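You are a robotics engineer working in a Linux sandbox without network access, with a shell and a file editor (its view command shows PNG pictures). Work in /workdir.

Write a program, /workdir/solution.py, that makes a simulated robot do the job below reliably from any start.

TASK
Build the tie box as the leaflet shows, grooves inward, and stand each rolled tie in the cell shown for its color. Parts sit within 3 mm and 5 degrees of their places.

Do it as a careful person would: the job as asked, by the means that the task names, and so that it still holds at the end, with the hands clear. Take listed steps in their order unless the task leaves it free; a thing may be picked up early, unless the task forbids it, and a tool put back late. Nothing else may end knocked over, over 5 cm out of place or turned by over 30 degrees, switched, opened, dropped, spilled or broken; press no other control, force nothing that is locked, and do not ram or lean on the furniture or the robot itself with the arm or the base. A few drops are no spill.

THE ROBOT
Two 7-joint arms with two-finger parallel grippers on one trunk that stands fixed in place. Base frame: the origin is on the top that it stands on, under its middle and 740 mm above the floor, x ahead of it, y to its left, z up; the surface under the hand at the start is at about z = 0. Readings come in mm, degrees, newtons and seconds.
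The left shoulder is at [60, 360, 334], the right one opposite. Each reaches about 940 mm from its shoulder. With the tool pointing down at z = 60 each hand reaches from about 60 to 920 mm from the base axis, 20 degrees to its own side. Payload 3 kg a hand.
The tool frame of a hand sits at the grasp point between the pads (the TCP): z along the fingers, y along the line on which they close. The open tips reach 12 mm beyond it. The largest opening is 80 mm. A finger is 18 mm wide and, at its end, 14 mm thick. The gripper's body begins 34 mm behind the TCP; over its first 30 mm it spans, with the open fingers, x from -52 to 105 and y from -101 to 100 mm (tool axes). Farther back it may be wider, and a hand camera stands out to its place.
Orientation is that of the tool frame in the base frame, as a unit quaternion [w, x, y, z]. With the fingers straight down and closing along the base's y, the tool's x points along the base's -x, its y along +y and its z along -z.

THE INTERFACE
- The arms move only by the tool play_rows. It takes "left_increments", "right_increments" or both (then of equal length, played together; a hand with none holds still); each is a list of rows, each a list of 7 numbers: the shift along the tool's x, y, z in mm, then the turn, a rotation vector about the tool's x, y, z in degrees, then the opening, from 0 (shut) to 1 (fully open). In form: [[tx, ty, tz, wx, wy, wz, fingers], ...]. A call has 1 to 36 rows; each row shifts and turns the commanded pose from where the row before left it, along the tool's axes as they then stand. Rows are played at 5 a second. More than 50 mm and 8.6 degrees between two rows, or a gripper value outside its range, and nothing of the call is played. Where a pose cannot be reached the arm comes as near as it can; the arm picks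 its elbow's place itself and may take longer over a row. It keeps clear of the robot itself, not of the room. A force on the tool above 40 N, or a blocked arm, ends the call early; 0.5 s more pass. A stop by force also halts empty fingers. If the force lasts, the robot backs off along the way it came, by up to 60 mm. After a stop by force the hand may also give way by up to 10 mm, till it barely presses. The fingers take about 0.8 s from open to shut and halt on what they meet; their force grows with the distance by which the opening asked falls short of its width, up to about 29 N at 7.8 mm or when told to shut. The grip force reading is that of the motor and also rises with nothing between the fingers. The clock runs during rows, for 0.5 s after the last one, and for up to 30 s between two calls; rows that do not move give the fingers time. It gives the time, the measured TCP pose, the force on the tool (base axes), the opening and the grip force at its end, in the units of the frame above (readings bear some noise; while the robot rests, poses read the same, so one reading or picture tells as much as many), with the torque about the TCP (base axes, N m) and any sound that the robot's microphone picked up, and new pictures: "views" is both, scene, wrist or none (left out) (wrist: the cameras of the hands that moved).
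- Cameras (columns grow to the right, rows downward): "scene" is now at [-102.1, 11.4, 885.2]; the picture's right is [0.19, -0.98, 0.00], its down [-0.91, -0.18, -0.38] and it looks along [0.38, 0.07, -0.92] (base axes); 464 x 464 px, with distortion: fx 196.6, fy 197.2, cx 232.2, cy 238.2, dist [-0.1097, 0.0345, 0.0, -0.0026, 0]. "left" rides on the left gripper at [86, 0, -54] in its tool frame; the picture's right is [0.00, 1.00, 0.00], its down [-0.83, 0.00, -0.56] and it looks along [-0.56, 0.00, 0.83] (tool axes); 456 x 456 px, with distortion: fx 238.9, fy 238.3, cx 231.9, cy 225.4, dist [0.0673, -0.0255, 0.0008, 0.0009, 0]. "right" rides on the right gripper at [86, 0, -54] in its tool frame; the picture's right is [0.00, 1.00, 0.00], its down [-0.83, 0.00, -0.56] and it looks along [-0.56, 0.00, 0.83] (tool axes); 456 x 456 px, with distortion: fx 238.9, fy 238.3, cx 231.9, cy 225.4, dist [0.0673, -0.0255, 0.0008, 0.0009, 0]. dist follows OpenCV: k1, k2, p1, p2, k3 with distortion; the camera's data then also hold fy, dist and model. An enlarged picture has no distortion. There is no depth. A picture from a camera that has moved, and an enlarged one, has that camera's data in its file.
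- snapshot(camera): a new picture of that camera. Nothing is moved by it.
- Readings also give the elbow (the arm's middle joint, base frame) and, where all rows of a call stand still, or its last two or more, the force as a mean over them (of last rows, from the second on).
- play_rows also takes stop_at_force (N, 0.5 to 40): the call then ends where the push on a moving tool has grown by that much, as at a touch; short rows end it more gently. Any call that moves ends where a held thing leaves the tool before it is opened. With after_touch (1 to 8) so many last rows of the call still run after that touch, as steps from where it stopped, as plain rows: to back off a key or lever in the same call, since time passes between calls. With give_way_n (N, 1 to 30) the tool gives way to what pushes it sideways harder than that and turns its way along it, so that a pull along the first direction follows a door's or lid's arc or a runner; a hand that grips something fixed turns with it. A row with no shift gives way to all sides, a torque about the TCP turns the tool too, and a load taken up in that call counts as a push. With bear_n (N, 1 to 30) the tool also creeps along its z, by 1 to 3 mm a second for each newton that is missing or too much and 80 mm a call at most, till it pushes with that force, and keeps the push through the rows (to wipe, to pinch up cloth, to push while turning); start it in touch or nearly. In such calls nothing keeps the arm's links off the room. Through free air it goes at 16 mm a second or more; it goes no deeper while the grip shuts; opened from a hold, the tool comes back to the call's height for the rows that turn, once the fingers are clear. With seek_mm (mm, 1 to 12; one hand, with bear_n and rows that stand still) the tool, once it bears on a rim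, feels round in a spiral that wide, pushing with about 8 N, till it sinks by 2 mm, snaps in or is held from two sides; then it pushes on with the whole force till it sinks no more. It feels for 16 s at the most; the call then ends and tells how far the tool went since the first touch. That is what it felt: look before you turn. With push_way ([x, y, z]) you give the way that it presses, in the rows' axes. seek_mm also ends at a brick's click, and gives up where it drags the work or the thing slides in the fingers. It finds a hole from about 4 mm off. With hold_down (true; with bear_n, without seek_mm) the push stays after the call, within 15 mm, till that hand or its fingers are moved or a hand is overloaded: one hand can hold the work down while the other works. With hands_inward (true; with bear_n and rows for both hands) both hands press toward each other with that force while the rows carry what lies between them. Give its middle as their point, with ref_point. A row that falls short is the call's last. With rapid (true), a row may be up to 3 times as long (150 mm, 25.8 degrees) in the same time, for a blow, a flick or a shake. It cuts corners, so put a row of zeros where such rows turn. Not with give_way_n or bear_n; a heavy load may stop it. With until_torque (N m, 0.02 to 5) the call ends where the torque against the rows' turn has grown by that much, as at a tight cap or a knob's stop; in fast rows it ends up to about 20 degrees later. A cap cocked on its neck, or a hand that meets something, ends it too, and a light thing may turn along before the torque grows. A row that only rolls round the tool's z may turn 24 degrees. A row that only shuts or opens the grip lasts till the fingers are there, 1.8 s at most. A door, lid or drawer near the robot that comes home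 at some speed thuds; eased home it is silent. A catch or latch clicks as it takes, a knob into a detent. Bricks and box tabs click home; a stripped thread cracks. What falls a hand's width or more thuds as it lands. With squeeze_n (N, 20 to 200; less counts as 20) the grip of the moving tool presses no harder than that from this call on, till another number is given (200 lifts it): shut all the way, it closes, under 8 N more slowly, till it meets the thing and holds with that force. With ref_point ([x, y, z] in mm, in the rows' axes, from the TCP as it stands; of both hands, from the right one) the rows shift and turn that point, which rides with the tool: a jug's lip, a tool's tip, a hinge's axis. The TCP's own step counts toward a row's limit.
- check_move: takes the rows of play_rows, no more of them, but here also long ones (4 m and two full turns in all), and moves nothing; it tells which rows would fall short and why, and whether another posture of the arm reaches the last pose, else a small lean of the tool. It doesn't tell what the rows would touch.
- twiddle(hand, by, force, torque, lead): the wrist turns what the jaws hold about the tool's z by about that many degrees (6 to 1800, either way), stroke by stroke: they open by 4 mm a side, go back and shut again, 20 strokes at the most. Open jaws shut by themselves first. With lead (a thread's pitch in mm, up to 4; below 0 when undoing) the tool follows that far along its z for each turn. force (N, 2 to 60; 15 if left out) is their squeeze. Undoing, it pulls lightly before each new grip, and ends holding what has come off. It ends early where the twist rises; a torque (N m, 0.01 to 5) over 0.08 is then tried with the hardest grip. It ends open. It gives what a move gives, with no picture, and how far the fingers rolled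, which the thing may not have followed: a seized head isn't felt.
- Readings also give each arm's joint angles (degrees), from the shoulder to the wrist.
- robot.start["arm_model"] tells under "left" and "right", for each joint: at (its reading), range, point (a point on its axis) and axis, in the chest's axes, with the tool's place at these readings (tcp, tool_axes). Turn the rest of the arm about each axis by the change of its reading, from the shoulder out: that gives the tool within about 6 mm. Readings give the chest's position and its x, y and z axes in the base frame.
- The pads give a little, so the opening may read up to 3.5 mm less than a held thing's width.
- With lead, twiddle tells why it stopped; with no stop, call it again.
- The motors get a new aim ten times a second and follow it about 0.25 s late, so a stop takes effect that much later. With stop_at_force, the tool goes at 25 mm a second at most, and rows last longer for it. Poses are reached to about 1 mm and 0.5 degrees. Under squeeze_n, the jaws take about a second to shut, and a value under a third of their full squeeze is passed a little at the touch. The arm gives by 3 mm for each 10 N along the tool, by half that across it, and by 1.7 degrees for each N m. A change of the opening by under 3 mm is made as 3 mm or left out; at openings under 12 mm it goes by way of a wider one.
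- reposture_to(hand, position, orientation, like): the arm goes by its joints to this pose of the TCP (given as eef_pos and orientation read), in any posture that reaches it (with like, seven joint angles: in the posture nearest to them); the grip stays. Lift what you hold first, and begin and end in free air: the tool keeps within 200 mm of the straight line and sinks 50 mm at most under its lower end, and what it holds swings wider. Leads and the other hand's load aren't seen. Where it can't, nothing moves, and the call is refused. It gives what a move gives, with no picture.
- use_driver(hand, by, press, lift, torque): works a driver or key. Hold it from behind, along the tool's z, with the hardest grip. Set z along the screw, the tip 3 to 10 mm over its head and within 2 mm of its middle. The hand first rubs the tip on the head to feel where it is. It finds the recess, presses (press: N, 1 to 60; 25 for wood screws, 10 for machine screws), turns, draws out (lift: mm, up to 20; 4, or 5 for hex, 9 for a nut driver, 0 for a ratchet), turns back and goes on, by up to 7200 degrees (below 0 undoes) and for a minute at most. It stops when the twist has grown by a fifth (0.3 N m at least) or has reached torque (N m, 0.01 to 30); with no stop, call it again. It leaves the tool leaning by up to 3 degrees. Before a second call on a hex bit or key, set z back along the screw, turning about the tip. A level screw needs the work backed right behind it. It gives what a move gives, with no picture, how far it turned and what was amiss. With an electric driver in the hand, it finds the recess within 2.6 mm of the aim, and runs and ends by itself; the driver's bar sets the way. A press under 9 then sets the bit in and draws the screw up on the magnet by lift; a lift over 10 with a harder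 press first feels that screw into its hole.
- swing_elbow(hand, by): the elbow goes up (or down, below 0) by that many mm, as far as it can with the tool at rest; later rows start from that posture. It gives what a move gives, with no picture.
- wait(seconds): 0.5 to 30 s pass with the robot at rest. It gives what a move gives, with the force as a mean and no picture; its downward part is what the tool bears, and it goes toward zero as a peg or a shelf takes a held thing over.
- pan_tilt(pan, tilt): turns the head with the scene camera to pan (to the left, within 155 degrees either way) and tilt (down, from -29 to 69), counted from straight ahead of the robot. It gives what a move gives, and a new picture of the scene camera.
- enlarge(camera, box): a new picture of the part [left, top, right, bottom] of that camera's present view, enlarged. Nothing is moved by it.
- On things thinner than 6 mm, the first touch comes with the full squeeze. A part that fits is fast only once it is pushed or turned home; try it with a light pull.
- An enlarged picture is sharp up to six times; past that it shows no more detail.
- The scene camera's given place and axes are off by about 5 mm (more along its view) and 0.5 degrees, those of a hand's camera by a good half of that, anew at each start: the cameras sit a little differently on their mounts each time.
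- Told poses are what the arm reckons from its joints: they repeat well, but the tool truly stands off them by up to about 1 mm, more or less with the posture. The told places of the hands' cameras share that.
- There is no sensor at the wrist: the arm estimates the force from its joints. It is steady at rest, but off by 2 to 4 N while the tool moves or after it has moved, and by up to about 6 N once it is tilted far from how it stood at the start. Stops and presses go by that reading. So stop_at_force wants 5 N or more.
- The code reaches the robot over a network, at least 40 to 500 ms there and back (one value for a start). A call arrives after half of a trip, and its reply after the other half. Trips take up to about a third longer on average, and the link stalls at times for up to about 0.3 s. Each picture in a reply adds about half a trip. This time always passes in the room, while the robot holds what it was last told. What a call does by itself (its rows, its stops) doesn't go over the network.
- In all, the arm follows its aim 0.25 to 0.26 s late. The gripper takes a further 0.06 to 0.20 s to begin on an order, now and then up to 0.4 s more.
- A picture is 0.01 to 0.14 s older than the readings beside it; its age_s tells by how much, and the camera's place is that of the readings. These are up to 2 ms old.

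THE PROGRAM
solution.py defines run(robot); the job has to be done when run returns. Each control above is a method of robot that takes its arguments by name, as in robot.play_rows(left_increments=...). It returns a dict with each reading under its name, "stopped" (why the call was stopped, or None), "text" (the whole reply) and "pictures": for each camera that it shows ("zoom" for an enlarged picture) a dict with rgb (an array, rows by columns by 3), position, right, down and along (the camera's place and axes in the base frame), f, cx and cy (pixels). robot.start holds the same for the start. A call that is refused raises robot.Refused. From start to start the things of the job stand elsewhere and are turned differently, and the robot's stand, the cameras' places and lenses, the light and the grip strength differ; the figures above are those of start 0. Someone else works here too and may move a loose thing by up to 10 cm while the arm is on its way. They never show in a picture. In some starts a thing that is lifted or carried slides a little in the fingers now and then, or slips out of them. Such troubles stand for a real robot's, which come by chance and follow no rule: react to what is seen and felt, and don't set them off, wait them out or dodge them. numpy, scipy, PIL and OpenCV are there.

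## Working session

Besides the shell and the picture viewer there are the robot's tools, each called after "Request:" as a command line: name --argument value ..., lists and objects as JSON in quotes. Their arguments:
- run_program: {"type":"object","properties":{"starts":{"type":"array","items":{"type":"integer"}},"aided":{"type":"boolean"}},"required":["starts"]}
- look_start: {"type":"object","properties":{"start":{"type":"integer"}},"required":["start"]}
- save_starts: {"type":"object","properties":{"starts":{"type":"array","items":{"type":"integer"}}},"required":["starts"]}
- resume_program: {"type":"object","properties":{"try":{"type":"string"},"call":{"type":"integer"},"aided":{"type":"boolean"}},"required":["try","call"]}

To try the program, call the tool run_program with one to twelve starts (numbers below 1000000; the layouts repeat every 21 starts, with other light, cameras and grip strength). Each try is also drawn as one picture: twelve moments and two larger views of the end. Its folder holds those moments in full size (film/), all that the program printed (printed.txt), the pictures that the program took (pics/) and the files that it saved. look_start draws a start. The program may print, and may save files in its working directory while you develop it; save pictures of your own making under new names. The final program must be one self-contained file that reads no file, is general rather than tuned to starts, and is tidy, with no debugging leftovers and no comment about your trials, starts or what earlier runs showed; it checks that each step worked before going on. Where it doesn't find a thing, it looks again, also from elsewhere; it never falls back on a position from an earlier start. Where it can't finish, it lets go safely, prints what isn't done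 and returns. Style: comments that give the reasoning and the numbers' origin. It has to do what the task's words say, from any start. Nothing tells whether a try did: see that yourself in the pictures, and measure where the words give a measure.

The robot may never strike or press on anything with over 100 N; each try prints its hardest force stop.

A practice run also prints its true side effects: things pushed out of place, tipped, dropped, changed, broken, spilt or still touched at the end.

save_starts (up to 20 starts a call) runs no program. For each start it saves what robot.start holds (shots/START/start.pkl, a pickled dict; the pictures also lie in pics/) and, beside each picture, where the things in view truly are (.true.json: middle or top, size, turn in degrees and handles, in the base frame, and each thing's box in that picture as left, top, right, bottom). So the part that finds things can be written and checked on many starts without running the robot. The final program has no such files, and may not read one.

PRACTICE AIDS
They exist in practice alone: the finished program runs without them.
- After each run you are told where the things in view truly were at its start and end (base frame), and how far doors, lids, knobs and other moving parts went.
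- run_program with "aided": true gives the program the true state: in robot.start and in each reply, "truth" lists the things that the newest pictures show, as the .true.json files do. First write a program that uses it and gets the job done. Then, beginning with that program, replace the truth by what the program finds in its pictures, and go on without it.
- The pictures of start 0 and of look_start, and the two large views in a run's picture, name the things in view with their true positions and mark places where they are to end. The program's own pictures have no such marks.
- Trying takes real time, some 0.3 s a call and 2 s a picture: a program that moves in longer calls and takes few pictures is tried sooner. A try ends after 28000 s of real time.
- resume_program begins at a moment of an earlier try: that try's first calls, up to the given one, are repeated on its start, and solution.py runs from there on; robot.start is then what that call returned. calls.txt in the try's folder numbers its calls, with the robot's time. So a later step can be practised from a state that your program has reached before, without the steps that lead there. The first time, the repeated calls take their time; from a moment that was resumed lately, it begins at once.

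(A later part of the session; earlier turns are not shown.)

```bash
cd /workdir && wc -l src/*.py dev/*.py solution.py && cat src/a_head.py src/b_arm.py
```

```text
   109 src/a_head.py
   279 src/b_arm.py
   166 src/c_hand.py
   147 src/d_things.py
   248 src/e_vision.py
   146 src/f_plan.py
   244 src/g_look.py
   491 src/h_build.py
    15 dev/draw.py
    36 dev/exp1.py
    21 dev/exp2.py
    23 dev/exp3.py
    32 dev/exp4.py
    46 dev/explib.py
    50 dev/kin0.py
  1830 dev/lib.py
    44 dev/log.py
     9 dev/main.py
    31 dev/replay.py
     9 dev/truth.py
    54 dev/util.py
  1883 solution.py
  5913 total
"""Builds the tie box of the leaflet and stands the six ties in their cells.

All lengths are in mm and all angles in degrees.  Poses are 4 x 4 matrices in the robot's base frame.
"""
import copy
import itertools
import re

import cv2
import numpy as np
from scipy.optimize import least_squares, linear_sum_assignment
from scipy.signal import fftconvolve
from scipy.spatial.transform import Rotation


class Trouble(Exception):
    """A step did not work; the caller looks again and retries, or gives up."""


# ---------------------------------------------------------------------------------------------- poses

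def rot(axis, angle):
    """Rotation matrices about axis 0, 1 or 2, for one angle or an array of them."""
    a = np.radians(angle)
    i, j = (axis + 1) % 3, (axis + 2) % 3
    R = np.zeros(np.shape(a) + (3, 3))
    R[..., axis, axis] = 1
    R[..., i, i] = R[..., j, j] = np.cos(a)
    R[..., j, i] = np.sin(a)
    R[..., i, j] = -np.sin(a)
    return R


def frame(position=(0, 0, 0), R=np.eye(3)):
    T = np.eye(4)
    T[:3, :3], T[:3, 3] = R, position
    return T


def upright(x, y, z=0, yaw=0):
    return frame((x, y, z), rot(2, yaw))


def raised(T, dz):
    return frame((0, 0, dz)) @ T


def inv(T):
    return frame(-T[:3, :3].T @ T[:3, 3], T[:3, :3].T)


def apply(T, points):
    return np.asarray(points, float) @ T[:3, :3].T + T[:3, 3]


def motion(v):
    """The pose of a shift v[:3] and a rotation vector v[3:]."""
    return frame(v[:3], Rotation.from_rotvec(v[3:], degrees=True).as_matrix())


def difference(A, B):
    """Shift and rotation vector that lead from pose A to pose B, in A's axes."""
    D = inv(A) @ B
    return np.r_[D[:3, 3], Rotation.from_matrix(D[:3, :3]).as_rotvec(degrees=True)]


def yaw_of(T):
    return np.degrees(np.arctan2(T[1, 0], T[0, 0]))


def tilt_of(T):
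    return np.degrees(np.arccos(np.clip(T[2, 2], -1, 1)))


def norm(v):
    return np.linalg.norm(v, axis=-1)


class Solid:
    """A box of half sizes `half` round `pose`, its upright edges rounded by `radius` (so also a cylinder)."""

    def __init__(self, pose, half, radius=0):
        self.pose, self.half, self.radius = pose, np.array(half, float), radius

    def moved(self, T):
        return Solid(T @ self.pose, self.half, self.radius)

    def distance(self, points):
        d = np.abs((points - self.pose[:3, 3]) @ self.pose[:3, :3]) - self.half
        a, b = d[..., 0] + self.radius, d[..., 1] + self.radius
        side = np.hypot(np.maximum(a, 0), np.maximum(b, 0)) + np.minimum(np.maximum(a, b), 0) - self.radius
        return np.hypot(np.maximum(side, 0), np.maximum(d[..., 2], 0)) + np.minimum(np.maximum(side, d[..., 2]), 0)

    def hides(self, eye, points, grow):
        """Whether the solid, grown by `grow`, lies between the eye and each point.  Round ones count as octagons."""
        axes, half = self.pose[:3, :3], self.half + grow
        if self.radius:
            axes = np.c_[axes, axes[:, :2] @ [[1, 1], [1, -1]] / 2 ** .5]
            half = np.r_[half, [(self.half[:2].sum() - 2 * self.radius) / 2 ** .5 + self.radius + grow] * 2]
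        start, way = ((eye - self.pose[:3, 3]) @ axes)[:, None], axes.T @ (points - eye).T + 1e-9
        t0, t1 = (-half[:, None] - start) / way, (half[:, None] - start) / way
        enter, leave = np.minimum(t0, t1).max(0), np.maximum(t0, t1).min(0)
        return (enter < leave) & (enter < 1) & (leave > 0)


def block(xs, ys, zs, radius=0):
    """The solid between the given bounds."""
    bounds = np.array([xs, ys, zs], float)
    return Solid(frame(bounds.mean(1)), np.abs(bounds[:, 1] - bounds[:, 0]) / 2, radius)


# ---------------------------------------------------------------------------------------------- the arms

# Link lengths as robot.start["arm_model"] gives them; the left arm is the mirror image of the right one.
UPPER_ARM = np.array([82.5, 0, 316])
FOREARM = np.array([-82.5, 0, 384])
WRIST_TO_TCP = np.array([-88., 0, 207])
FINGERS_DOWN = np.diag([-1., 1, -1])

# The links as spheres (x, y, z, radius), sized from side views of one arm taken by the other hand's camera.
# Each entry: the joint whose axes they turn with, the point they hang from, the spheres.
LINKS = [
    (0, 'shoulder', [(0, y, 0, 60) for y in (-65, 0, 65)] + [(0, y, -70, 56) for y in (-30, 30)]),
    (2, 'shoulder', [(0, 0, 75, 66), (0, 0, 140, 58), (0, 0, 200, 58), (35, 0, 260, 70)]),
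    (3, 'elbow', [(0, -55, 0, 58), (0, 55, 0, 58), (-45, 0, 45, 68), (-82, 0, 105, 58), (-82, 0, 165, 56)]),
    (4, 'wrist', [(0, 45, -165, 44), (0, 72, -110, 40), (0, 78, -55, 42), (0, 68, 0, 50)]),
    (5, 'wrist', [(0, -5, 0, 52), (-45, 0, 15, 48), (-88, 0, -48, 44), (-88, 0, 0, 46), (-88, 0, 45, 46)]),
]
LINK_RADII = np.array([sphere[3] for _, _, spheres in LINKS for sphere in spheres], float)
# The robot stops its arms short of each other; by these spheres it keeps 27 mm, and 48 mm beside the forearm.
BERTHS = np.array([15] * 15 + [36] * 3 + [15] * 5)
SHOULDER_SPHERES = slice(0, 5)
INNER_SPHERES = slice(0, 9)        # shoulder and upper arm, which the folded wrist and the hand can meet
OUTER_SPHERES = slice(14, None)    # from the middle of the forearm to the wrist
GRIPPER = np.array(
    [(0, 0, -135, 46), (0, -70, -125, 26), (0, 70, -125, 26)]                                   # flange, knob, cable
    + [(0, y, z, 22) for y in np.linspace(-80, 80, 7) for z in (-56, -88)]                      # body
    + [(-43, -9, -52, 10), (-43, 9, -52, 10), (-40, 0, -68, 17)]                                # box on its back
    + [(93, 0, -63, 18), (65, 0, -77, 9), (42, 0, -86, 9)], float)                              # camera and stalk


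def hand_spheres(width):
    """The gripper with its fingers at that opening, in the tool frame."""
    finger = [(3, 7, 5, 7), (-3, 7, 5, 7), (0, 8, -3, 8), (0, 14, -14, 9), (0, 17, -26, 10)]
    return np.vstack([GRIPPER, [(x, side * (width / 2 + y), z, r) for x, y, z, r in finger for side in (-1, 1)]])


def hand_blocks(width):
    """What of the gripper can hide things from its own camera, in the tool frame."""
    blocks = [block((-23, 23), (-103, 103), (-110, -33))]
    for side in (-1, 1):
        for half, y0, y1, z0, z1 in (9.5, 0, 15, -6, 12), (10.5, 4, 20, -14, -5), (11.5, 9, 26, -34, -14):
            blocks.append(block((-half, half), (side * (width / 2 + y0), side * (width / 2 + y1)), (z0, z1)))
    return blocks


class Arm:
    """Kinematics of one arm.  Postures are arrays of seven joint angles, or stacks of them."""

    def __init__(self, name, start):
        model = start['arm_model'][name]
        self.side = 1 if name == 'left' else -1
        self.mirror = np.array([1, -self.side, 1])
        self.shoulder = np.array(start['chest position']) + model['point'][0]
        self.limits = np.array(model['range'])
        self.refused = np.full((1, 7), 1e3)    # postures that the robot would not take

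    def chain(self, q):
        R, axes = np.eye(3), []
        for joint in range(7):
            R = R @ rot(1 if joint % 2 else 2, q[..., joint])
            axes.append(R)
        elbow = axes[2] @ UPPER_ARM
        return axes, {'shoulder': 0 * elbow, 'elbow': elbow, 'wrist': elbow + axes[3] @ FOREARM}

    def tool(self, q):
        axes, points = self.chain(q)
        T = np.zeros(q.shape[:-1] + (4, 4))
        T[..., :3, :3] = axes[6] * self.mirror * self.mirror[:, None]
        T[..., :3, 3] = self.shoulder + (points['wrist'] + axes[5] @ WRIST_TO_TCP) * self.mirror
        T[..., 3, 3] = 1
        return T

    def link_centres(self, q):
        axes, points = self.chain(q)
        centres = [points[origin][..., None, :] + np.array(spheres, float)[:, :3] @ np.swapaxes(axes[joint], -1, -2)
                   for joint, origin, spheres in LINKS]
        return self.shoulder + np.concatenate(centres, -2) * self.mirror

    def slack(self, q):
        """How far each joint is from the nearer end of its range."""
        return np.minimum(q - self.limits[:, 0], self.limits[:, 1] - q)

    def postures(self, T, step=3):
        """All postures that put the tool at T, one set for every `step` degrees of the last joint.

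        That joint fixes the wrist's place; the distance from the shoulder then gives the elbow's bend,
        and the direction of the shoulder as the wrist sees it gives the two other wrist joints.
        """
        q7 = np.arange(*self.limits[6], step)
        R6 = T[:3, :3] * self.mirror * self.mirror[:, None] @ rot(2, -q7)
        wrist = (T[:3, 3] - self.shoulder) * self.mirror - R6 @ WRIST_TO_TCP
        a, b = norm(UPPER_ARM), norm(FOREARM)
        bent = np.arctan2(UPPER_ARM[0], UPPER_ARM[2]) - np.arctan2(FOREARM[0], FOREARM[2])
        found = []
        with np.errstate(invalid='ignore'):
            q4 = np.degrees(np.arccos((norm(wrist) ** 2 - a * a - b * b) / (2 * a * b)) + bent)
            v = UPPER_ARM @ rot(1, q4) + FOREARM
            u = np.einsum('nji,nj->ni', R6, wrist)
            sine = -u[:, 1] / v[:, 0]
            for cosine in np.sqrt(1 - sine ** 2), -np.sqrt(1 - sine ** 2):
                q5 = np.degrees(np.arctan2(sine, cosine))
                q6 = (np.degrees(np.arctan2(v[:, 0] * cosine, v[:, 2]) - np.arctan2(u[:, 0], u[:, 2])) + 90) % 360 - 90
                R3 = R6 @ rot(1, -q6) @ rot(2, -q5) @ rot(1, -q4)
                for s in (1, -1):
                    q1 = np.degrees(np.arctan2(s * R3[:, 1, 2], s * R3[:, 0, 2]))
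                    q2 = s * np.degrees(np.arccos(R3[:, 2, 2]))
                    q3 = np.degrees(np.arctan2(s * R3[:, 2, 1], -s * R3[:, 2, 0]))
                    found.append(np.c_[q1, q2, q3, q4, q5, q6, q7])
            found = np.vstack(found)
            return found[self.slack(found).min(1) > 3]

    def follow(self, q, poses):
        """The postures that least joint motion gives along a line of tool poses, much as the robot picks them."""
        path = []
        for T in poses:
            for _ in range(3):
                here = self.tool(q + np.vstack([np.zeros(7), 0.01 * np.eye(7)]))
                moves = inv(here[0]) @ np.concatenate([T[None], here[1:]])
                # 3 mm of shift count as much as one degree of turn.
                v = np.c_[moves[:, :3, 3] / 3, Rotation.from_matrix(moves[:, :3, :3]).as_rotvec(degrees=True)]
                J = v[1:].T / 0.01
                q = q + J.T @ np.linalg.solve(J @ J.T + 1e-4 * np.eye(6), v[0])
            path.append(q if norm(v[0]) < 1 else q * np.nan)

    def strain(self, q):
        """A cost that prefers the elbow up over the line from shoulder to wrist and all joints off their ends."""
        axes, points = self.chain(q)
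        swing = np.degrees(np.abs(np.arcsin(axes[3][..., 2, 1])))
        flipped = np.maximum(np.abs(q[..., 2]) - 70, 0) + np.maximum(np.abs(q[..., 4]) - 70, 0)
        low = np.maximum(150 - points['elbow'][..., 2], 0)
        return 0.5 * swing + 0.5 * flipped + 0.2 * low + 3 * np.maximum(14 - self.slack(q), 0).sum(-1)

    def foot(self, berth=0):
        """The arm's fixed column, widened by `berth`, and its mounting plate."""
        at, radius = frame((*self.shoulder[:2], 0)), 58 + berth
        return [block((-radius, radius), (-radius, radius), (0, 230), radius).moved(at),
                block((-150, 68), (-70, 70), (0, 100), 66).moved(at),
                block((-160, 76), (-92, 92), (0, 20), 70).moved(at)]


# The scene camera's mast: a drum, a platform on it, and a pole that leans back by 11 degrees.
MAST = [block((-48, 48), (-48, 48), (0, 60), 48), block((-36, 36), (-36, 36), (0, 88), 20),
        block((-110, 74), (-23, 23), (86, 106)),
        block((-17, 17), (-17, 17), (0, 800), 12).moved(frame((-2, 0, 104), rot(1, -11)))]

ARM_GAP = 12     # least distance of the arm from anything; its spheres are good to about half of that
HAND_GAP = 1.5   # least distance of the fingers from what stands beside the thing that they take


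class Space:
    """Tells how freely one arm can stand and move among the things, with what its hand holds."""

    def __init__(self, arm, things, body, other_arm, width, load=None):
        self.arm, self.things, self.body, self.other_arm = arm, things, body, other_arm
        self.hand = hand_spheres(width)
        self.load = np.zeros((0, 4)) if load is None else load

    @staticmethod
    def gap(centres, radii, solids):
        gaps = np.full(centres.shape[:-2], 1e3)
        if centres.shape[-2]:
            low, high = centres.reshape(-1, 3).min(0), centres.reshape(-1, 3).max(0)
            for solid in solids:
                at = solid.pose[:3, 3]
                if norm(at - np.clip(at, low, high)) < norm(solid.half) + radii.max() + 60:
                    gaps = np.minimum(gaps, (solid.distance(centres) - radii).min(-1))
        return gaps

    @staticmethod
    def sphere_gap(centres, radii, others, other_radii):
        squares = ((centres ** 2).sum(-1)[..., None] + (others ** 2).sum(-1)[..., None, :]
                   - 2 * centres @ np.swapaxes(others, -1, -2))
        return (np.sqrt(np.abs(squares)) - radii[:, None] - other_radii).min((-1, -2))

    def tool_spheres(self, T, with_load):
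        spheres = np.vstack([self.hand, self.load]) if with_load else self.hand
        return spheres[:, :3] @ np.swapaxes(T[..., :3, :3], -1, -2) + T[..., None, :3, 3], spheres[:, 3]

    def hand_gap(self, T, with_load=True):
        """Distance of the hand at the pose or poses T from the things on the table."""
        return self.gap(*self.tool_spheres(T, with_load), self.things)

    def arm_gap(self, q):
        """Distance of the links from everything, and of the hand from the robot itself."""
        links = self.arm.link_centres(q)
        hand, hand_radii = self.tool_spheres(self.arm.tool(q), True)
        moving = slice(SHOULDER_SPHERES.stop, None)
        outer = np.concatenate([links[..., OUTER_SPHERES, :], hand], -2)
        outer_radii = np.r_[LINK_RADII[OUTER_SPHERES], hand_radii]
        whole, whole_radii = np.concatenate([links, hand], -2), np.r_[LINK_RADII + BERTHS, hand_radii + 10]
        return np.min([
            self.gap(links[..., moving, :], LINK_RADII[moving], self.things + self.body),
            self.gap(hand, hand_radii, self.body) + 6,    # the hand's shape is known better
            self.gap(outer, outer_radii, self.arm.foot()),
            self.sphere_gap(outer, outer_radii, links[..., INNER_SPHERES, :], LINK_RADII[INNER_SPHERES]),
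            self.sphere_gap(hand, hand_radii, links[..., 12:17, :], LINK_RADII[12:17]) + 10,
            self.sphere_gap(whole, whole_radii, self.other_arm[:, :3], self.other_arm[:, 3]),
            20 * (np.abs(q[..., None, :6] - self.arm.refused[:, :6]).max(-1).min(-1) - 8)], axis=0)

    def best_postures(self, T, count, near=None):
        """Up to `count` clearly different, clear postures for the tool pose T, with their costs, best first."""
        q = self.arm.postures(T)
        cost = self.arm.strain(q)
        if near is not None and len(q):
            cost = cost + 0.1 * np.abs(q - near).max(1)
        order = np.argsort(cost)[:60]
        q, cost = q[order], cost[order]
        if len(q):
            gap = self.arm_gap(q)
            cost = np.where(gap > ARM_GAP, cost + 1.5 * np.maximum(35 - gap, 0), np.inf)
        chosen = []
        for i in np.argsort(cost):
            if np.isfinite(cost[i]) and len(chosen) < count and all(np.abs(q[i] - c).max() > 15 for _, c in chosen):
                chosen.append((cost[i], q[i]))
        return chosen

    def way_down(self, T, lift):
        """How to come to the tool pose T along a line from `lift` higher up: (cost, posture there, pose there).

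        The line is upright if that is possible, else it runs along the fingers.  The cost is infinite if neither is.
        """
        for penalty, way in (0, np.array([0, 0, 1.])), (20, -T[:3, 2] / max(-T[2, 2], .7)):
            line = np.array([frame(way * lift * share) @ T for share in (1, .66, .33, 0)])
            gap = self.hand_gap(line, with_load=False).min()
            if gap < HAND_GAP or self.gap(*self.tool_spheres(line, False), self.body).min() + 6 < ARM_GAP:
                continue
            options = []
            for _, q in self.best_postures(line[0], 3):
                path = np.vstack([q, self.arm.follow(q, line[1:])])
                if np.isfinite(path).all() and self.arm.slack(path).min() > 3:
                    arm_gap = self.arm_gap(path).min()
                    if arm_gap > ARM_GAP:
                        cost = self.arm.strain(path).max() + 1.5 * max(35 - arm_gap, 0) + 3 * max(10 - gap, 0)
                        options.append((cost + penalty, q, line[0]))
            if options:
                return min(options, key=lambda option: option[0])
        return np.inf, None, None

    def free_line(self, a, b, arm_gap, hand_gap):
        q = np.linspace(a, b, int(np.abs(b - a).max() / 1.5) + 2)
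        return all(self.hand_gap(self.arm.tool(part)).min() > hand_gap and self.arm_gap(part).min() > arm_gap
                   for part in (q[::6], q))

    def route(self, start, goal):
        """Postures from start to goal between which all joints can turn evenly without touching anything."""
        ends = np.array([start, goal])
        arm_gap = min(25, self.arm_gap(ends).min() - 4)
        hand_gap = min(30, self.hand_gap(self.arm.tool(ends)).min() - 4)

        def free(a, b):
            return self.free_line(a, b, arm_gap, hand_gap)

        if free(start, goal):
            return [goal]
        # Grow a tree from either end till they meet; stepping aside means mostly going up and over.
        random = np.random.default_rng(0)
        trees = [[[start]], [[goal]]]
        for attempt in range(1200):
            tree, other = trees[attempt % 2], trees[1 - attempt % 2]
            spread = 10 + attempt / 15
            aim = start + random.random() * (goal - start) + spread * random.normal((0, -.5, 0, -1, 0, 1.2, 0), 1)
            aim = np.clip(aim, self.arm.limits[:, 0] + 8, self.arm.limits[:, 1] - 8)
            branch = min(tree, key=lambda path: norm(path[-1] - aim))
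            aim = branch[-1] + (aim - branch[-1]) * min(1, 45 / np.abs(aim - branch[-1]).max())
            if not free(branch[-1], aim):
                continue
            tree.append(branch + [aim])
            meeting = min(other, key=lambda path: norm(path[-1] - aim))
            if free(aim, meeting[-1]):
                path = (tree[-1] + meeting[::-1])[::-1 if attempt % 2 else 1]
                short = [0]
                while short[-1] < len(path) - 1:
                    short.append(next(j for j in range(len(path) - 1, short[-1], -1)
                                      if j == short[-1] + 1 or free(path[short[-1]], path[j])))
                return [path[j] for j in short[1:]]
        raise Trouble('no free way for the arm')
```

```bash
cd /workdir && cat src/c_hand.py src/d_things.py
```

```text
# ---------------------------------------------------------------------------------------------- cameras and hands

class Picture:
    """An undistorted picture with the pose of the camera that took it."""

    def __init__(self, data, correction=np.eye(4)):
        self.rgb = np.asarray(data['rgb'], np.float32)
        self.f, self.centre = data['f'], np.array([data['cx'], data['cy']])
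        self.told = frame(data['position'], Rotation.from_matrix(np.c_[data['right'], data['down'], data['along']]).as_matrix())
        self.pose = self.told @ correction
        self.gradients = None
        self.spheres, self.screens = np.zeros((0, 4)), []    # what of the robot was in view

    @property
    def eye(self):
        return self.pose[:3, 3]

    def pixels(self, points):
        p = (points - self.eye) @ self.pose[:3, :3]
        return self.centre + self.f * p[..., :2] / np.maximum(p[..., 2:], 1)

    def on_level(self, pixels, z):
        """The points at height z that the pixels show."""
        xy = (np.asarray(pixels, float) - self.centre) / self.f
        rays = xy @ self.pose[:3, :2].T + self.pose[:3, 2]
        return self.eye + rays * (z - self.eye[2]) / np.minimum(rays[..., 2:], -1e-3)

    def inside(self, pixels, border=2):
        return ((pixels > border) & (pixels < np.array(self.rgb.shape[1::-1]) - 1 - border)).all(-1)

    @staticmethod
    def sample(image, pixels):
        """The image's values at an array of pixels of any shape."""
        count = pixels.size // 2
        rows = np.resize(pixels.astype(np.float32), (count // 1024 + 1, 1024, 2))    # remap takes no longer rows
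        values = cv2.remap(image, rows, None, cv2.INTER_LINEAR, borderMode=cv2.BORDER_REPLICATE)
        return values.reshape(-1, *image.shape[2:])[:count].reshape(pixels.shape[:-1] + image.shape[2:])


class Camera:
    """Takes enlarged pictures, which are sharper than the whole view and free of distortion."""

    def __init__(self, robot, name):
        self.robot, self.name = robot, name
        self.view = Picture(robot.start['pictures'][name])
        self.lens = robot.start['pictures'][name].get('dist', np.zeros(5))
        self.correction = np.eye(4)    # from the told pose of the camera to its true one

    def shoot(self, points=None, told=None):
        """A picture of the smallest square that holds the points; `told` is the camera's pose if it has moved."""
        size = len(self.view.rgb)
        low, side = np.zeros(2), size
        if told is not None:
            self.view.told = told
        if points is not None:
            self.view.pose = self.view.told @ self.correction
            xy = np.clip((self.view.pixels(np.asarray(points, float)) - self.view.centre) / self.view.f, -1.3, 1.3)
            r2 = (xy ** 2).sum(-1, keepdims=True)
            uv = np.clip(self.view.centre + self.view.f * xy * (1 + self.lens[0] * r2 + self.lens[1] * r2 ** 2), 0, size)
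            side = np.clip(np.ptp(uv, axis=0).max() + 6, size / 6, size)    # nothing is gained beyond six times
            low = np.clip((uv.min(0) + uv.max(0) - side) / 2, 0, size - side)
        box = [int(v) for v in (*low, *(np.floor(low) + int(side)))]
        return Picture(self.robot.enlarge(camera=self.name, box=box)['pictures']['zoom'], self.correction)


CAMERA = np.array([86., 0, -54])    # where a hand's camera sits in the tool frame


class Hand:
    """One arm with its gripper and camera.  Keeps track of the commanded pose, from which all rows count."""

    def __init__(self, robot, name):
        self.robot, self.name = robot, name
        self.arm = Arm(name, robot.start)
        self.camera = Camera(robot, name)
        self.read(robot.start)
        self.aim, self.opening, self.posture = self.pose, 80, None
        self.mount, self.shots = frame(CAMERA, self.pose[:3, :3].T @ self.camera.view.told[:3, :3]), 1
        self.held = None                    # the thing in the jaws
        self.in_hand = self.gripped = None  # its pose in the tool frame: now, and before it turned between the pads
        # At rest the arm stands folded and high.  The left one turns well aside; a wall keeps the right one from that.
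        self.rest = np.array([-110, -20, 0, 125, 0, 80, 0.] if name == 'left' else [-5, -36, 0, 135, 0, 80, 0.])

    def read(self, reply):
        w, *xyz = reply[self.name + '_orientation']
        self.pose = frame(reply[self.name + '_eef_pos'], Rotation.from_quat([*xyz, w]).as_matrix())
        self.q = np.array(reply[self.name + '_joint angles'])
        self.width = reply[self.name + '_width']
        self.force = np.array(reply[self.name + '_wrist_force'])
        self.stopped, self.text = reply['stopped'], reply['text']

    def spheres(self, q):
        hand = hand_spheres(self.width)
        return np.vstack([np.c_[self.arm.link_centres(q), LINK_RADII], np.c_[apply(self.arm.tool(q), hand[:, :3]), hand[:, 3]]])

    def shoot(self, points=None):
        """A picture.  The readings tell the tool's place better than it does, but it tells the axes more finely."""
        picture = self.camera.shoot(points, self.pose @ self.mount)
        picture.told[:3, 3] = apply(self.pose, CAMERA)
        picture.pose = picture.told @ self.camera.correction
        self.shots += 1
        self.mount = self.mount @ motion(difference(self.pose @ self.mount, picture.told) / self.shots)
        self.pose = picture.told @ inv(self.mount)
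        return picture

    def rows(self, poses, step):
        """Rows that lead in straight lines through the poses, at most `step` mm each."""
        rows, at = [], self.aim
        for goal in poses:
            v, start = difference(at, goal), at
            count = int(max(norm(v[:3]) / step, norm(v[3:]) / min(8, step / 3))) + 1
            for i in range(1, count + 1):
                to = start @ motion(v * i / count)
                rows.append([*map(float, difference(at, to)), self.opening / 80])
                at = to
        return rows

    def move(self, *poses, step=20, **options):
        """Goes through the poses; False if it ended at a touch that `stop_at_force` asked for."""
        rows = self.rows(poses, step)
        self.aim, self.posture = poses[-1], None
        for first in range(0, len(rows), 36):
            self.read(self.robot.play_rows(**{self.name + '_increments': rows[first:first + 36]}, **options))
            short = re.findall(r'short by ([\d.]+) mm and ([\d.]+) degrees', self.text)
            if self.stopped or short:
                self.aim = self.pose
            if self.stopped and 'as was asked' in self.stopped:
                return False
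            if self.stopped:
                raise Trouble(f'the {self.name} arm was stopped: {self.stopped}')
            if short and norm(difference(self.pose, poses[-1])) > 3:
                self.arm.refused = np.vstack([self.arm.refused, self.q])
                raise Trouble(f'the {self.name} arm cannot go there')
        return True

    def trim(self, share):
        """Lets later moves make up for a share of the distance by which the hand has missed its aim."""
        self.aim = self.aim @ motion(share * difference(self.aim, self.pose))

    def grip(self, opening):
        self.opening = float(np.clip(opening, 13, 80)) if opening else 0    # narrower ones go by way of a wide one
        self.move(self.aim, self.aim)

    def reposture(self, q, depth=0):
        """Turns the joints evenly to q, in parts short enough for the robot to take the direct way."""
        self.posture = None
        for part in np.linspace(self.q, q, int(np.abs(q - self.q).max() / (70, 22)[depth]) + 2)[1:]:
            T = self.arm.tool(part)
            x, y, z, w = Rotation.from_matrix(T[:3, :3]).as_quat()
            try:
                self.read(self.robot.reposture_to(hand=self.name, position=T[:3, 3].tolist(),
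                                                  orientation=[float(v) for v in (w, x, y, z)], like=part.tolist()))
            except self.robot.Refused as refusal:
                if depth == 1:
                    self.arm.refused = np.vstack([self.arm.refused, part])
                    raise Trouble(f'the {self.name} arm cannot go there: {refusal}') from None
                self.reposture(part, depth + 1)
            self.aim = self.pose if self.stopped else T
            if self.stopped:
                raise Trouble(f'the {self.name} arm was stopped: {self.stopped}')

    def settle(self):
        """Lets the arm come to rest, since a picture is older than the pose that is told with it."""
        self.read(self.robot.wait(seconds=.7))


# ---------------------------------------------------------------------------------------------- the things

def loop(points):
    """The edges of a closed polygon."""
    points = np.asarray(points, float)
    return np.stack([points, np.roll(points, -1, 0)], 1)


def prism(outline, axis, low, high):
    """The edges of an outline that is drawn out along an axis."""
    ends = [np.insert(np.array(outline, float), axis, at, 1) for at in (low, high)]
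    return np.vstack([loop(ends[0]), loop(ends[1]), np.stack(ends, 1)])


def rectangle(half_x, half_y, notches=(), depth=0):
    """A rectangle round the origin, with notches 6 mm wide in its +y side."""
    cuts = [(x + dx, half_y - dy) for x in sorted(notches, reverse=True) for dx, dy in ((3, 0), (3, depth), (-3, depth), (-3, 0))]
    return np.array([(-half_x, -half_y), (half_x, -half_y), (half_x, half_y), *cuts, (-half_x, half_y)], float)


def flat(outline, z):
    return loop(np.insert(np.array(outline, float), 2, z, 1))


def circle(radius, count=24):
    return radius * rot(2, np.arange(count) * 360 / count)[:, :2, 0]


def lattice(xs, ys, zs):
    return np.array(list(itertools.product(xs, ys, zs)), float)


class Shape:
    """What a kind of thing looks like, in its own frame: z up from the middle of its foot.

    hull: the solids that a hand must avoid.  blocks: finer ones that tell which of its own edges are hidden.
    marks: (colour, weight, points); points in it should show its colour, those round it (weight < 0) should not.
    """

    def __init__(self, hull, edges, marks=(), blocks=None, turns=(0,)):
        self.hull, self.edges, self.marks, self.blocks, self.turns = hull, edges, marks, blocks or hull, turns
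        self.half = hull[0].half
        self.height = 2 * self.half[2]
        self.size = norm(edges[..., :2]).max()
        self.thickness, self.round, self.long = 2 * self.half[1], bool(hull[0].radius), self.half[0] > 30


def board(length, thickness, height, colour, edges):
    along = np.linspace(-length / 2 + 5, length / 2 - 5, 12)
    marks = [(colour, 1, lattice(along, [0], [height - 4])), (colour, -.3, lattice([-length / 2 - 12, length / 2 + 12], [0], [height - 4]))]
    return Shape([block((-length / 2, length / 2), (-thickness / 2, thickness / 2), (0, height))], edges, marks)


def wall(length, grooves):
    return board(length, 9, 50, 'red wood', prism(rectangle(length / 2, 4.5, grooves, 3), 2, 0, 50))


def divider(length, slots, way):
    """Its slots reach half way through, from the top (way 1) or from below (way -1)."""
    return board(length, 5, 46, 'pale wood', prism(rectangle(length / 2, 23, slots, 23) * (1, way) + (0, 23), 1, -2.5, 2.5))


def cylinder(radius, height, marks):
    return Shape([block((-radius, radius), (-radius, radius), (0, height), radius)],
                 np.vstack([flat(circle(radius), 0), flat(circle(radius), height)]), marks)


def core(radius, zs):
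    return np.array([(x, y, z) for x, y in [(0, 0), *circle(radius, 8)] for z in zs])


def ring(outline, zs):
    return np.array([(x, y, z) for x, y in outline for z in zs])


# The kit's sizes, measured in close pictures.  Every groove, slot and socket is 1 mm wider than what goes into it.
FLOOR = 18                   # top of the base
PEG = np.array([108.5, 73])  # the pegs stand at the four mirror images of this point; the walls run between them
PITCH = 71                   # from one cell to the next
PEGS = lattice((-1, 1), (-1, 1), [0])[:, :2] * PEG
PLATE = lattice(range(-28, 29, 4), [-87], [FLOOR + 1])    # the brass plate marks the front

POST = Shape(
    [block((-12, 12), (-12, 12), (0, 60))],
    prism([(-12, -12), (12, -12), (12, -5), (6, -5), (6, 5), (12, 5), (12, 12), (5, 12), (5, 6), (-5, 6), (-5, 12), (-12, 12)], 2, 0, 60),
    [('post', 1, core(7, (6, 30, 54))), ('post', -.7, ring(circle(28, 12), (6, 54)))],
    [block(xs, ys, (0, 60)) for xs, ys in (((-12, 6), (-12, 6)), ((-12, 12), (-12, -5)), ((-12, -5), (-12, 12)), ((5, 12), (5, 12)))])
BOARDS = {'long wall': wall(204, (-PITCH / 2, PITCH / 2)), 'short wall': wall(133, (0,)),
          'long divider': divider(213, (-PITCH / 2, PITCH / 2), 1), 'cross divider': divider(142, (0,), -1)}
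TIES = {colour: cylinder(26, 75, [(colour, 1, core(18, (10, 40, 70))), (colour, -.7, ring(circle(40, 12), (10, 70)))])
        for colour in ('red', 'blue', 'yellow', 'green', 'purple', 'white')}
BASE = Shape(
    [block((-126.5, 126.5), (-91, 91), (0, FLOOR))] + [block((x - 4, x + 4), (y - 4, y + 4), (0, 32)) for x, y in PEGS],
    np.vstack([flat(rectangle(126.4, 90.8), FLOOR - .4), flat(rectangle(103, 67.5), FLOOR + 1)]),
    [('dark wood', .5, np.vstack([lattice(range(-90, 91, 12), (-76, 76), [FLOOR]), lattice((-119, -112, 112, 119), range(-56, 57, 12), [FLOOR])])),
     ('felt', .5, lattice(range(-96, 97, 16), range(-60, 61, 15), [FLOOR])),
     ('dark wood', -.5, np.vstack([lattice(range(-120, 121, 12), (-104, -58, 58, 104), [FLOOR]), lattice((-140, -94, 94, 140), range(-56, 57, 12), [FLOOR])]))],
    turns=range(-180, 0, 4))

# The rack holds the boards side by side, 36 mm apart and 8 mm over the table.
RACKED = [(name, upright(0, 36 * (i - 3), 8)) for i, name in enumerate(
    ['cross divider'] * 2 + ['short wall'] * 2 + ['long divider'] + ['long wall'] * 2)]
RACK = Shape([block((-42, 42), (-131, 131), (0, 22))], np.vstack([apply(T, BOARDS[name].edges) for name, T in RACKED]),
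             [(colour, weight / 7, apply(T, points)) for name, T in RACKED for colour, weight, points in BOARDS[name].marks],
             [BOARDS[name].hull[0].moved(T) for name, T in RACKED] + [block((-42, 42), (-131, 131), (0, 22))], range(-180, 180, 4))

# The leaflet is an A3 sheet that leans back by 30 degrees; SHEET leads from its frame to that of its face.
SHEET = frame((0, 0, 1), rot(0, 60))
LEAFLET = Shape(
    [block((-220, 220), (0, 305), (-6, 6)).moved(T @ SHEET) for T in (np.eye(4), upright(0, 300, 0, 180))],
    apply(SHEET, np.vstack([flat(rectangle(212, 149) + (0, 149), 0), flat(rectangle(48, 34.5) + (102, 45), 0)])),
    [('white', 1, apply(SHEET, lattice((-200, -170, -30, 0, 30, 170, 200), (10, 40, 70), [0]))),
     ('white', -.6, lattice(range(-200, 201, 25), [-14], [0])), ('white', -.4, apply(SHEET, lattice((-228, 228), (10, 40, 70), [0])))],
    [block((-213, 213), (0, 300), (-6, 0)).moved(SHEET)], range(-130, -49, 4))
PLAN = SHEET @ frame((102, 45, 0))    # the view from above, drawn at a scale of 0.38
PLAN_SCALE = 0.38

# The spray can is no part of the job, but it is tall and as yellow as one of the ties.
CAN = cylinder(28, 210, [('yellow', .7, core(14, (15, 55, 95, 135))), ('teal', .6, core(14, (185,))),
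                         ('yellow', -.3, ring(circle(48, 12), (15, 95)))])


class Thing:
    def __init__(self, name, shape, pose):
        self.name, self.shape, self.pose = name, shape, pose
        self.place = None     # once it is in the box: where it should be, in the base's frame
        self.seat = None      # and where it was seen to be

    @property
    def solids(self):
        return [solid.moved(self.pose) for solid in self.shape.hull]

    def corners(self, margin=0):
        """The corners of a box round it, with a margin at the sides."""
        points = self.shape.edges.reshape(-1, 3)
        return apply(self.pose, lattice(*np.c_[points.min(0) - (margin, margin, 0), points.max(0) + (margin, margin, 0)]))


def together(things, origin):
    """One shape for things that stand together, in the frame `origin`."""
    parts = [(thing.shape, inv(origin) @ thing.pose) for thing in things]
    return Shape([solid.moved(T) for shape, T in parts for solid in shape.hull],
                 np.vstack([apply(T, shape.edges) for shape, T in parts]),
                 [(colour, weight / len(parts), apply(T, points)) for shape, T in parts for colour, weight, points in shape.marks],
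                 [solid.moved(T) for shape, T in parts for solid in shape.blocks], range(-180, 180, 4))
```

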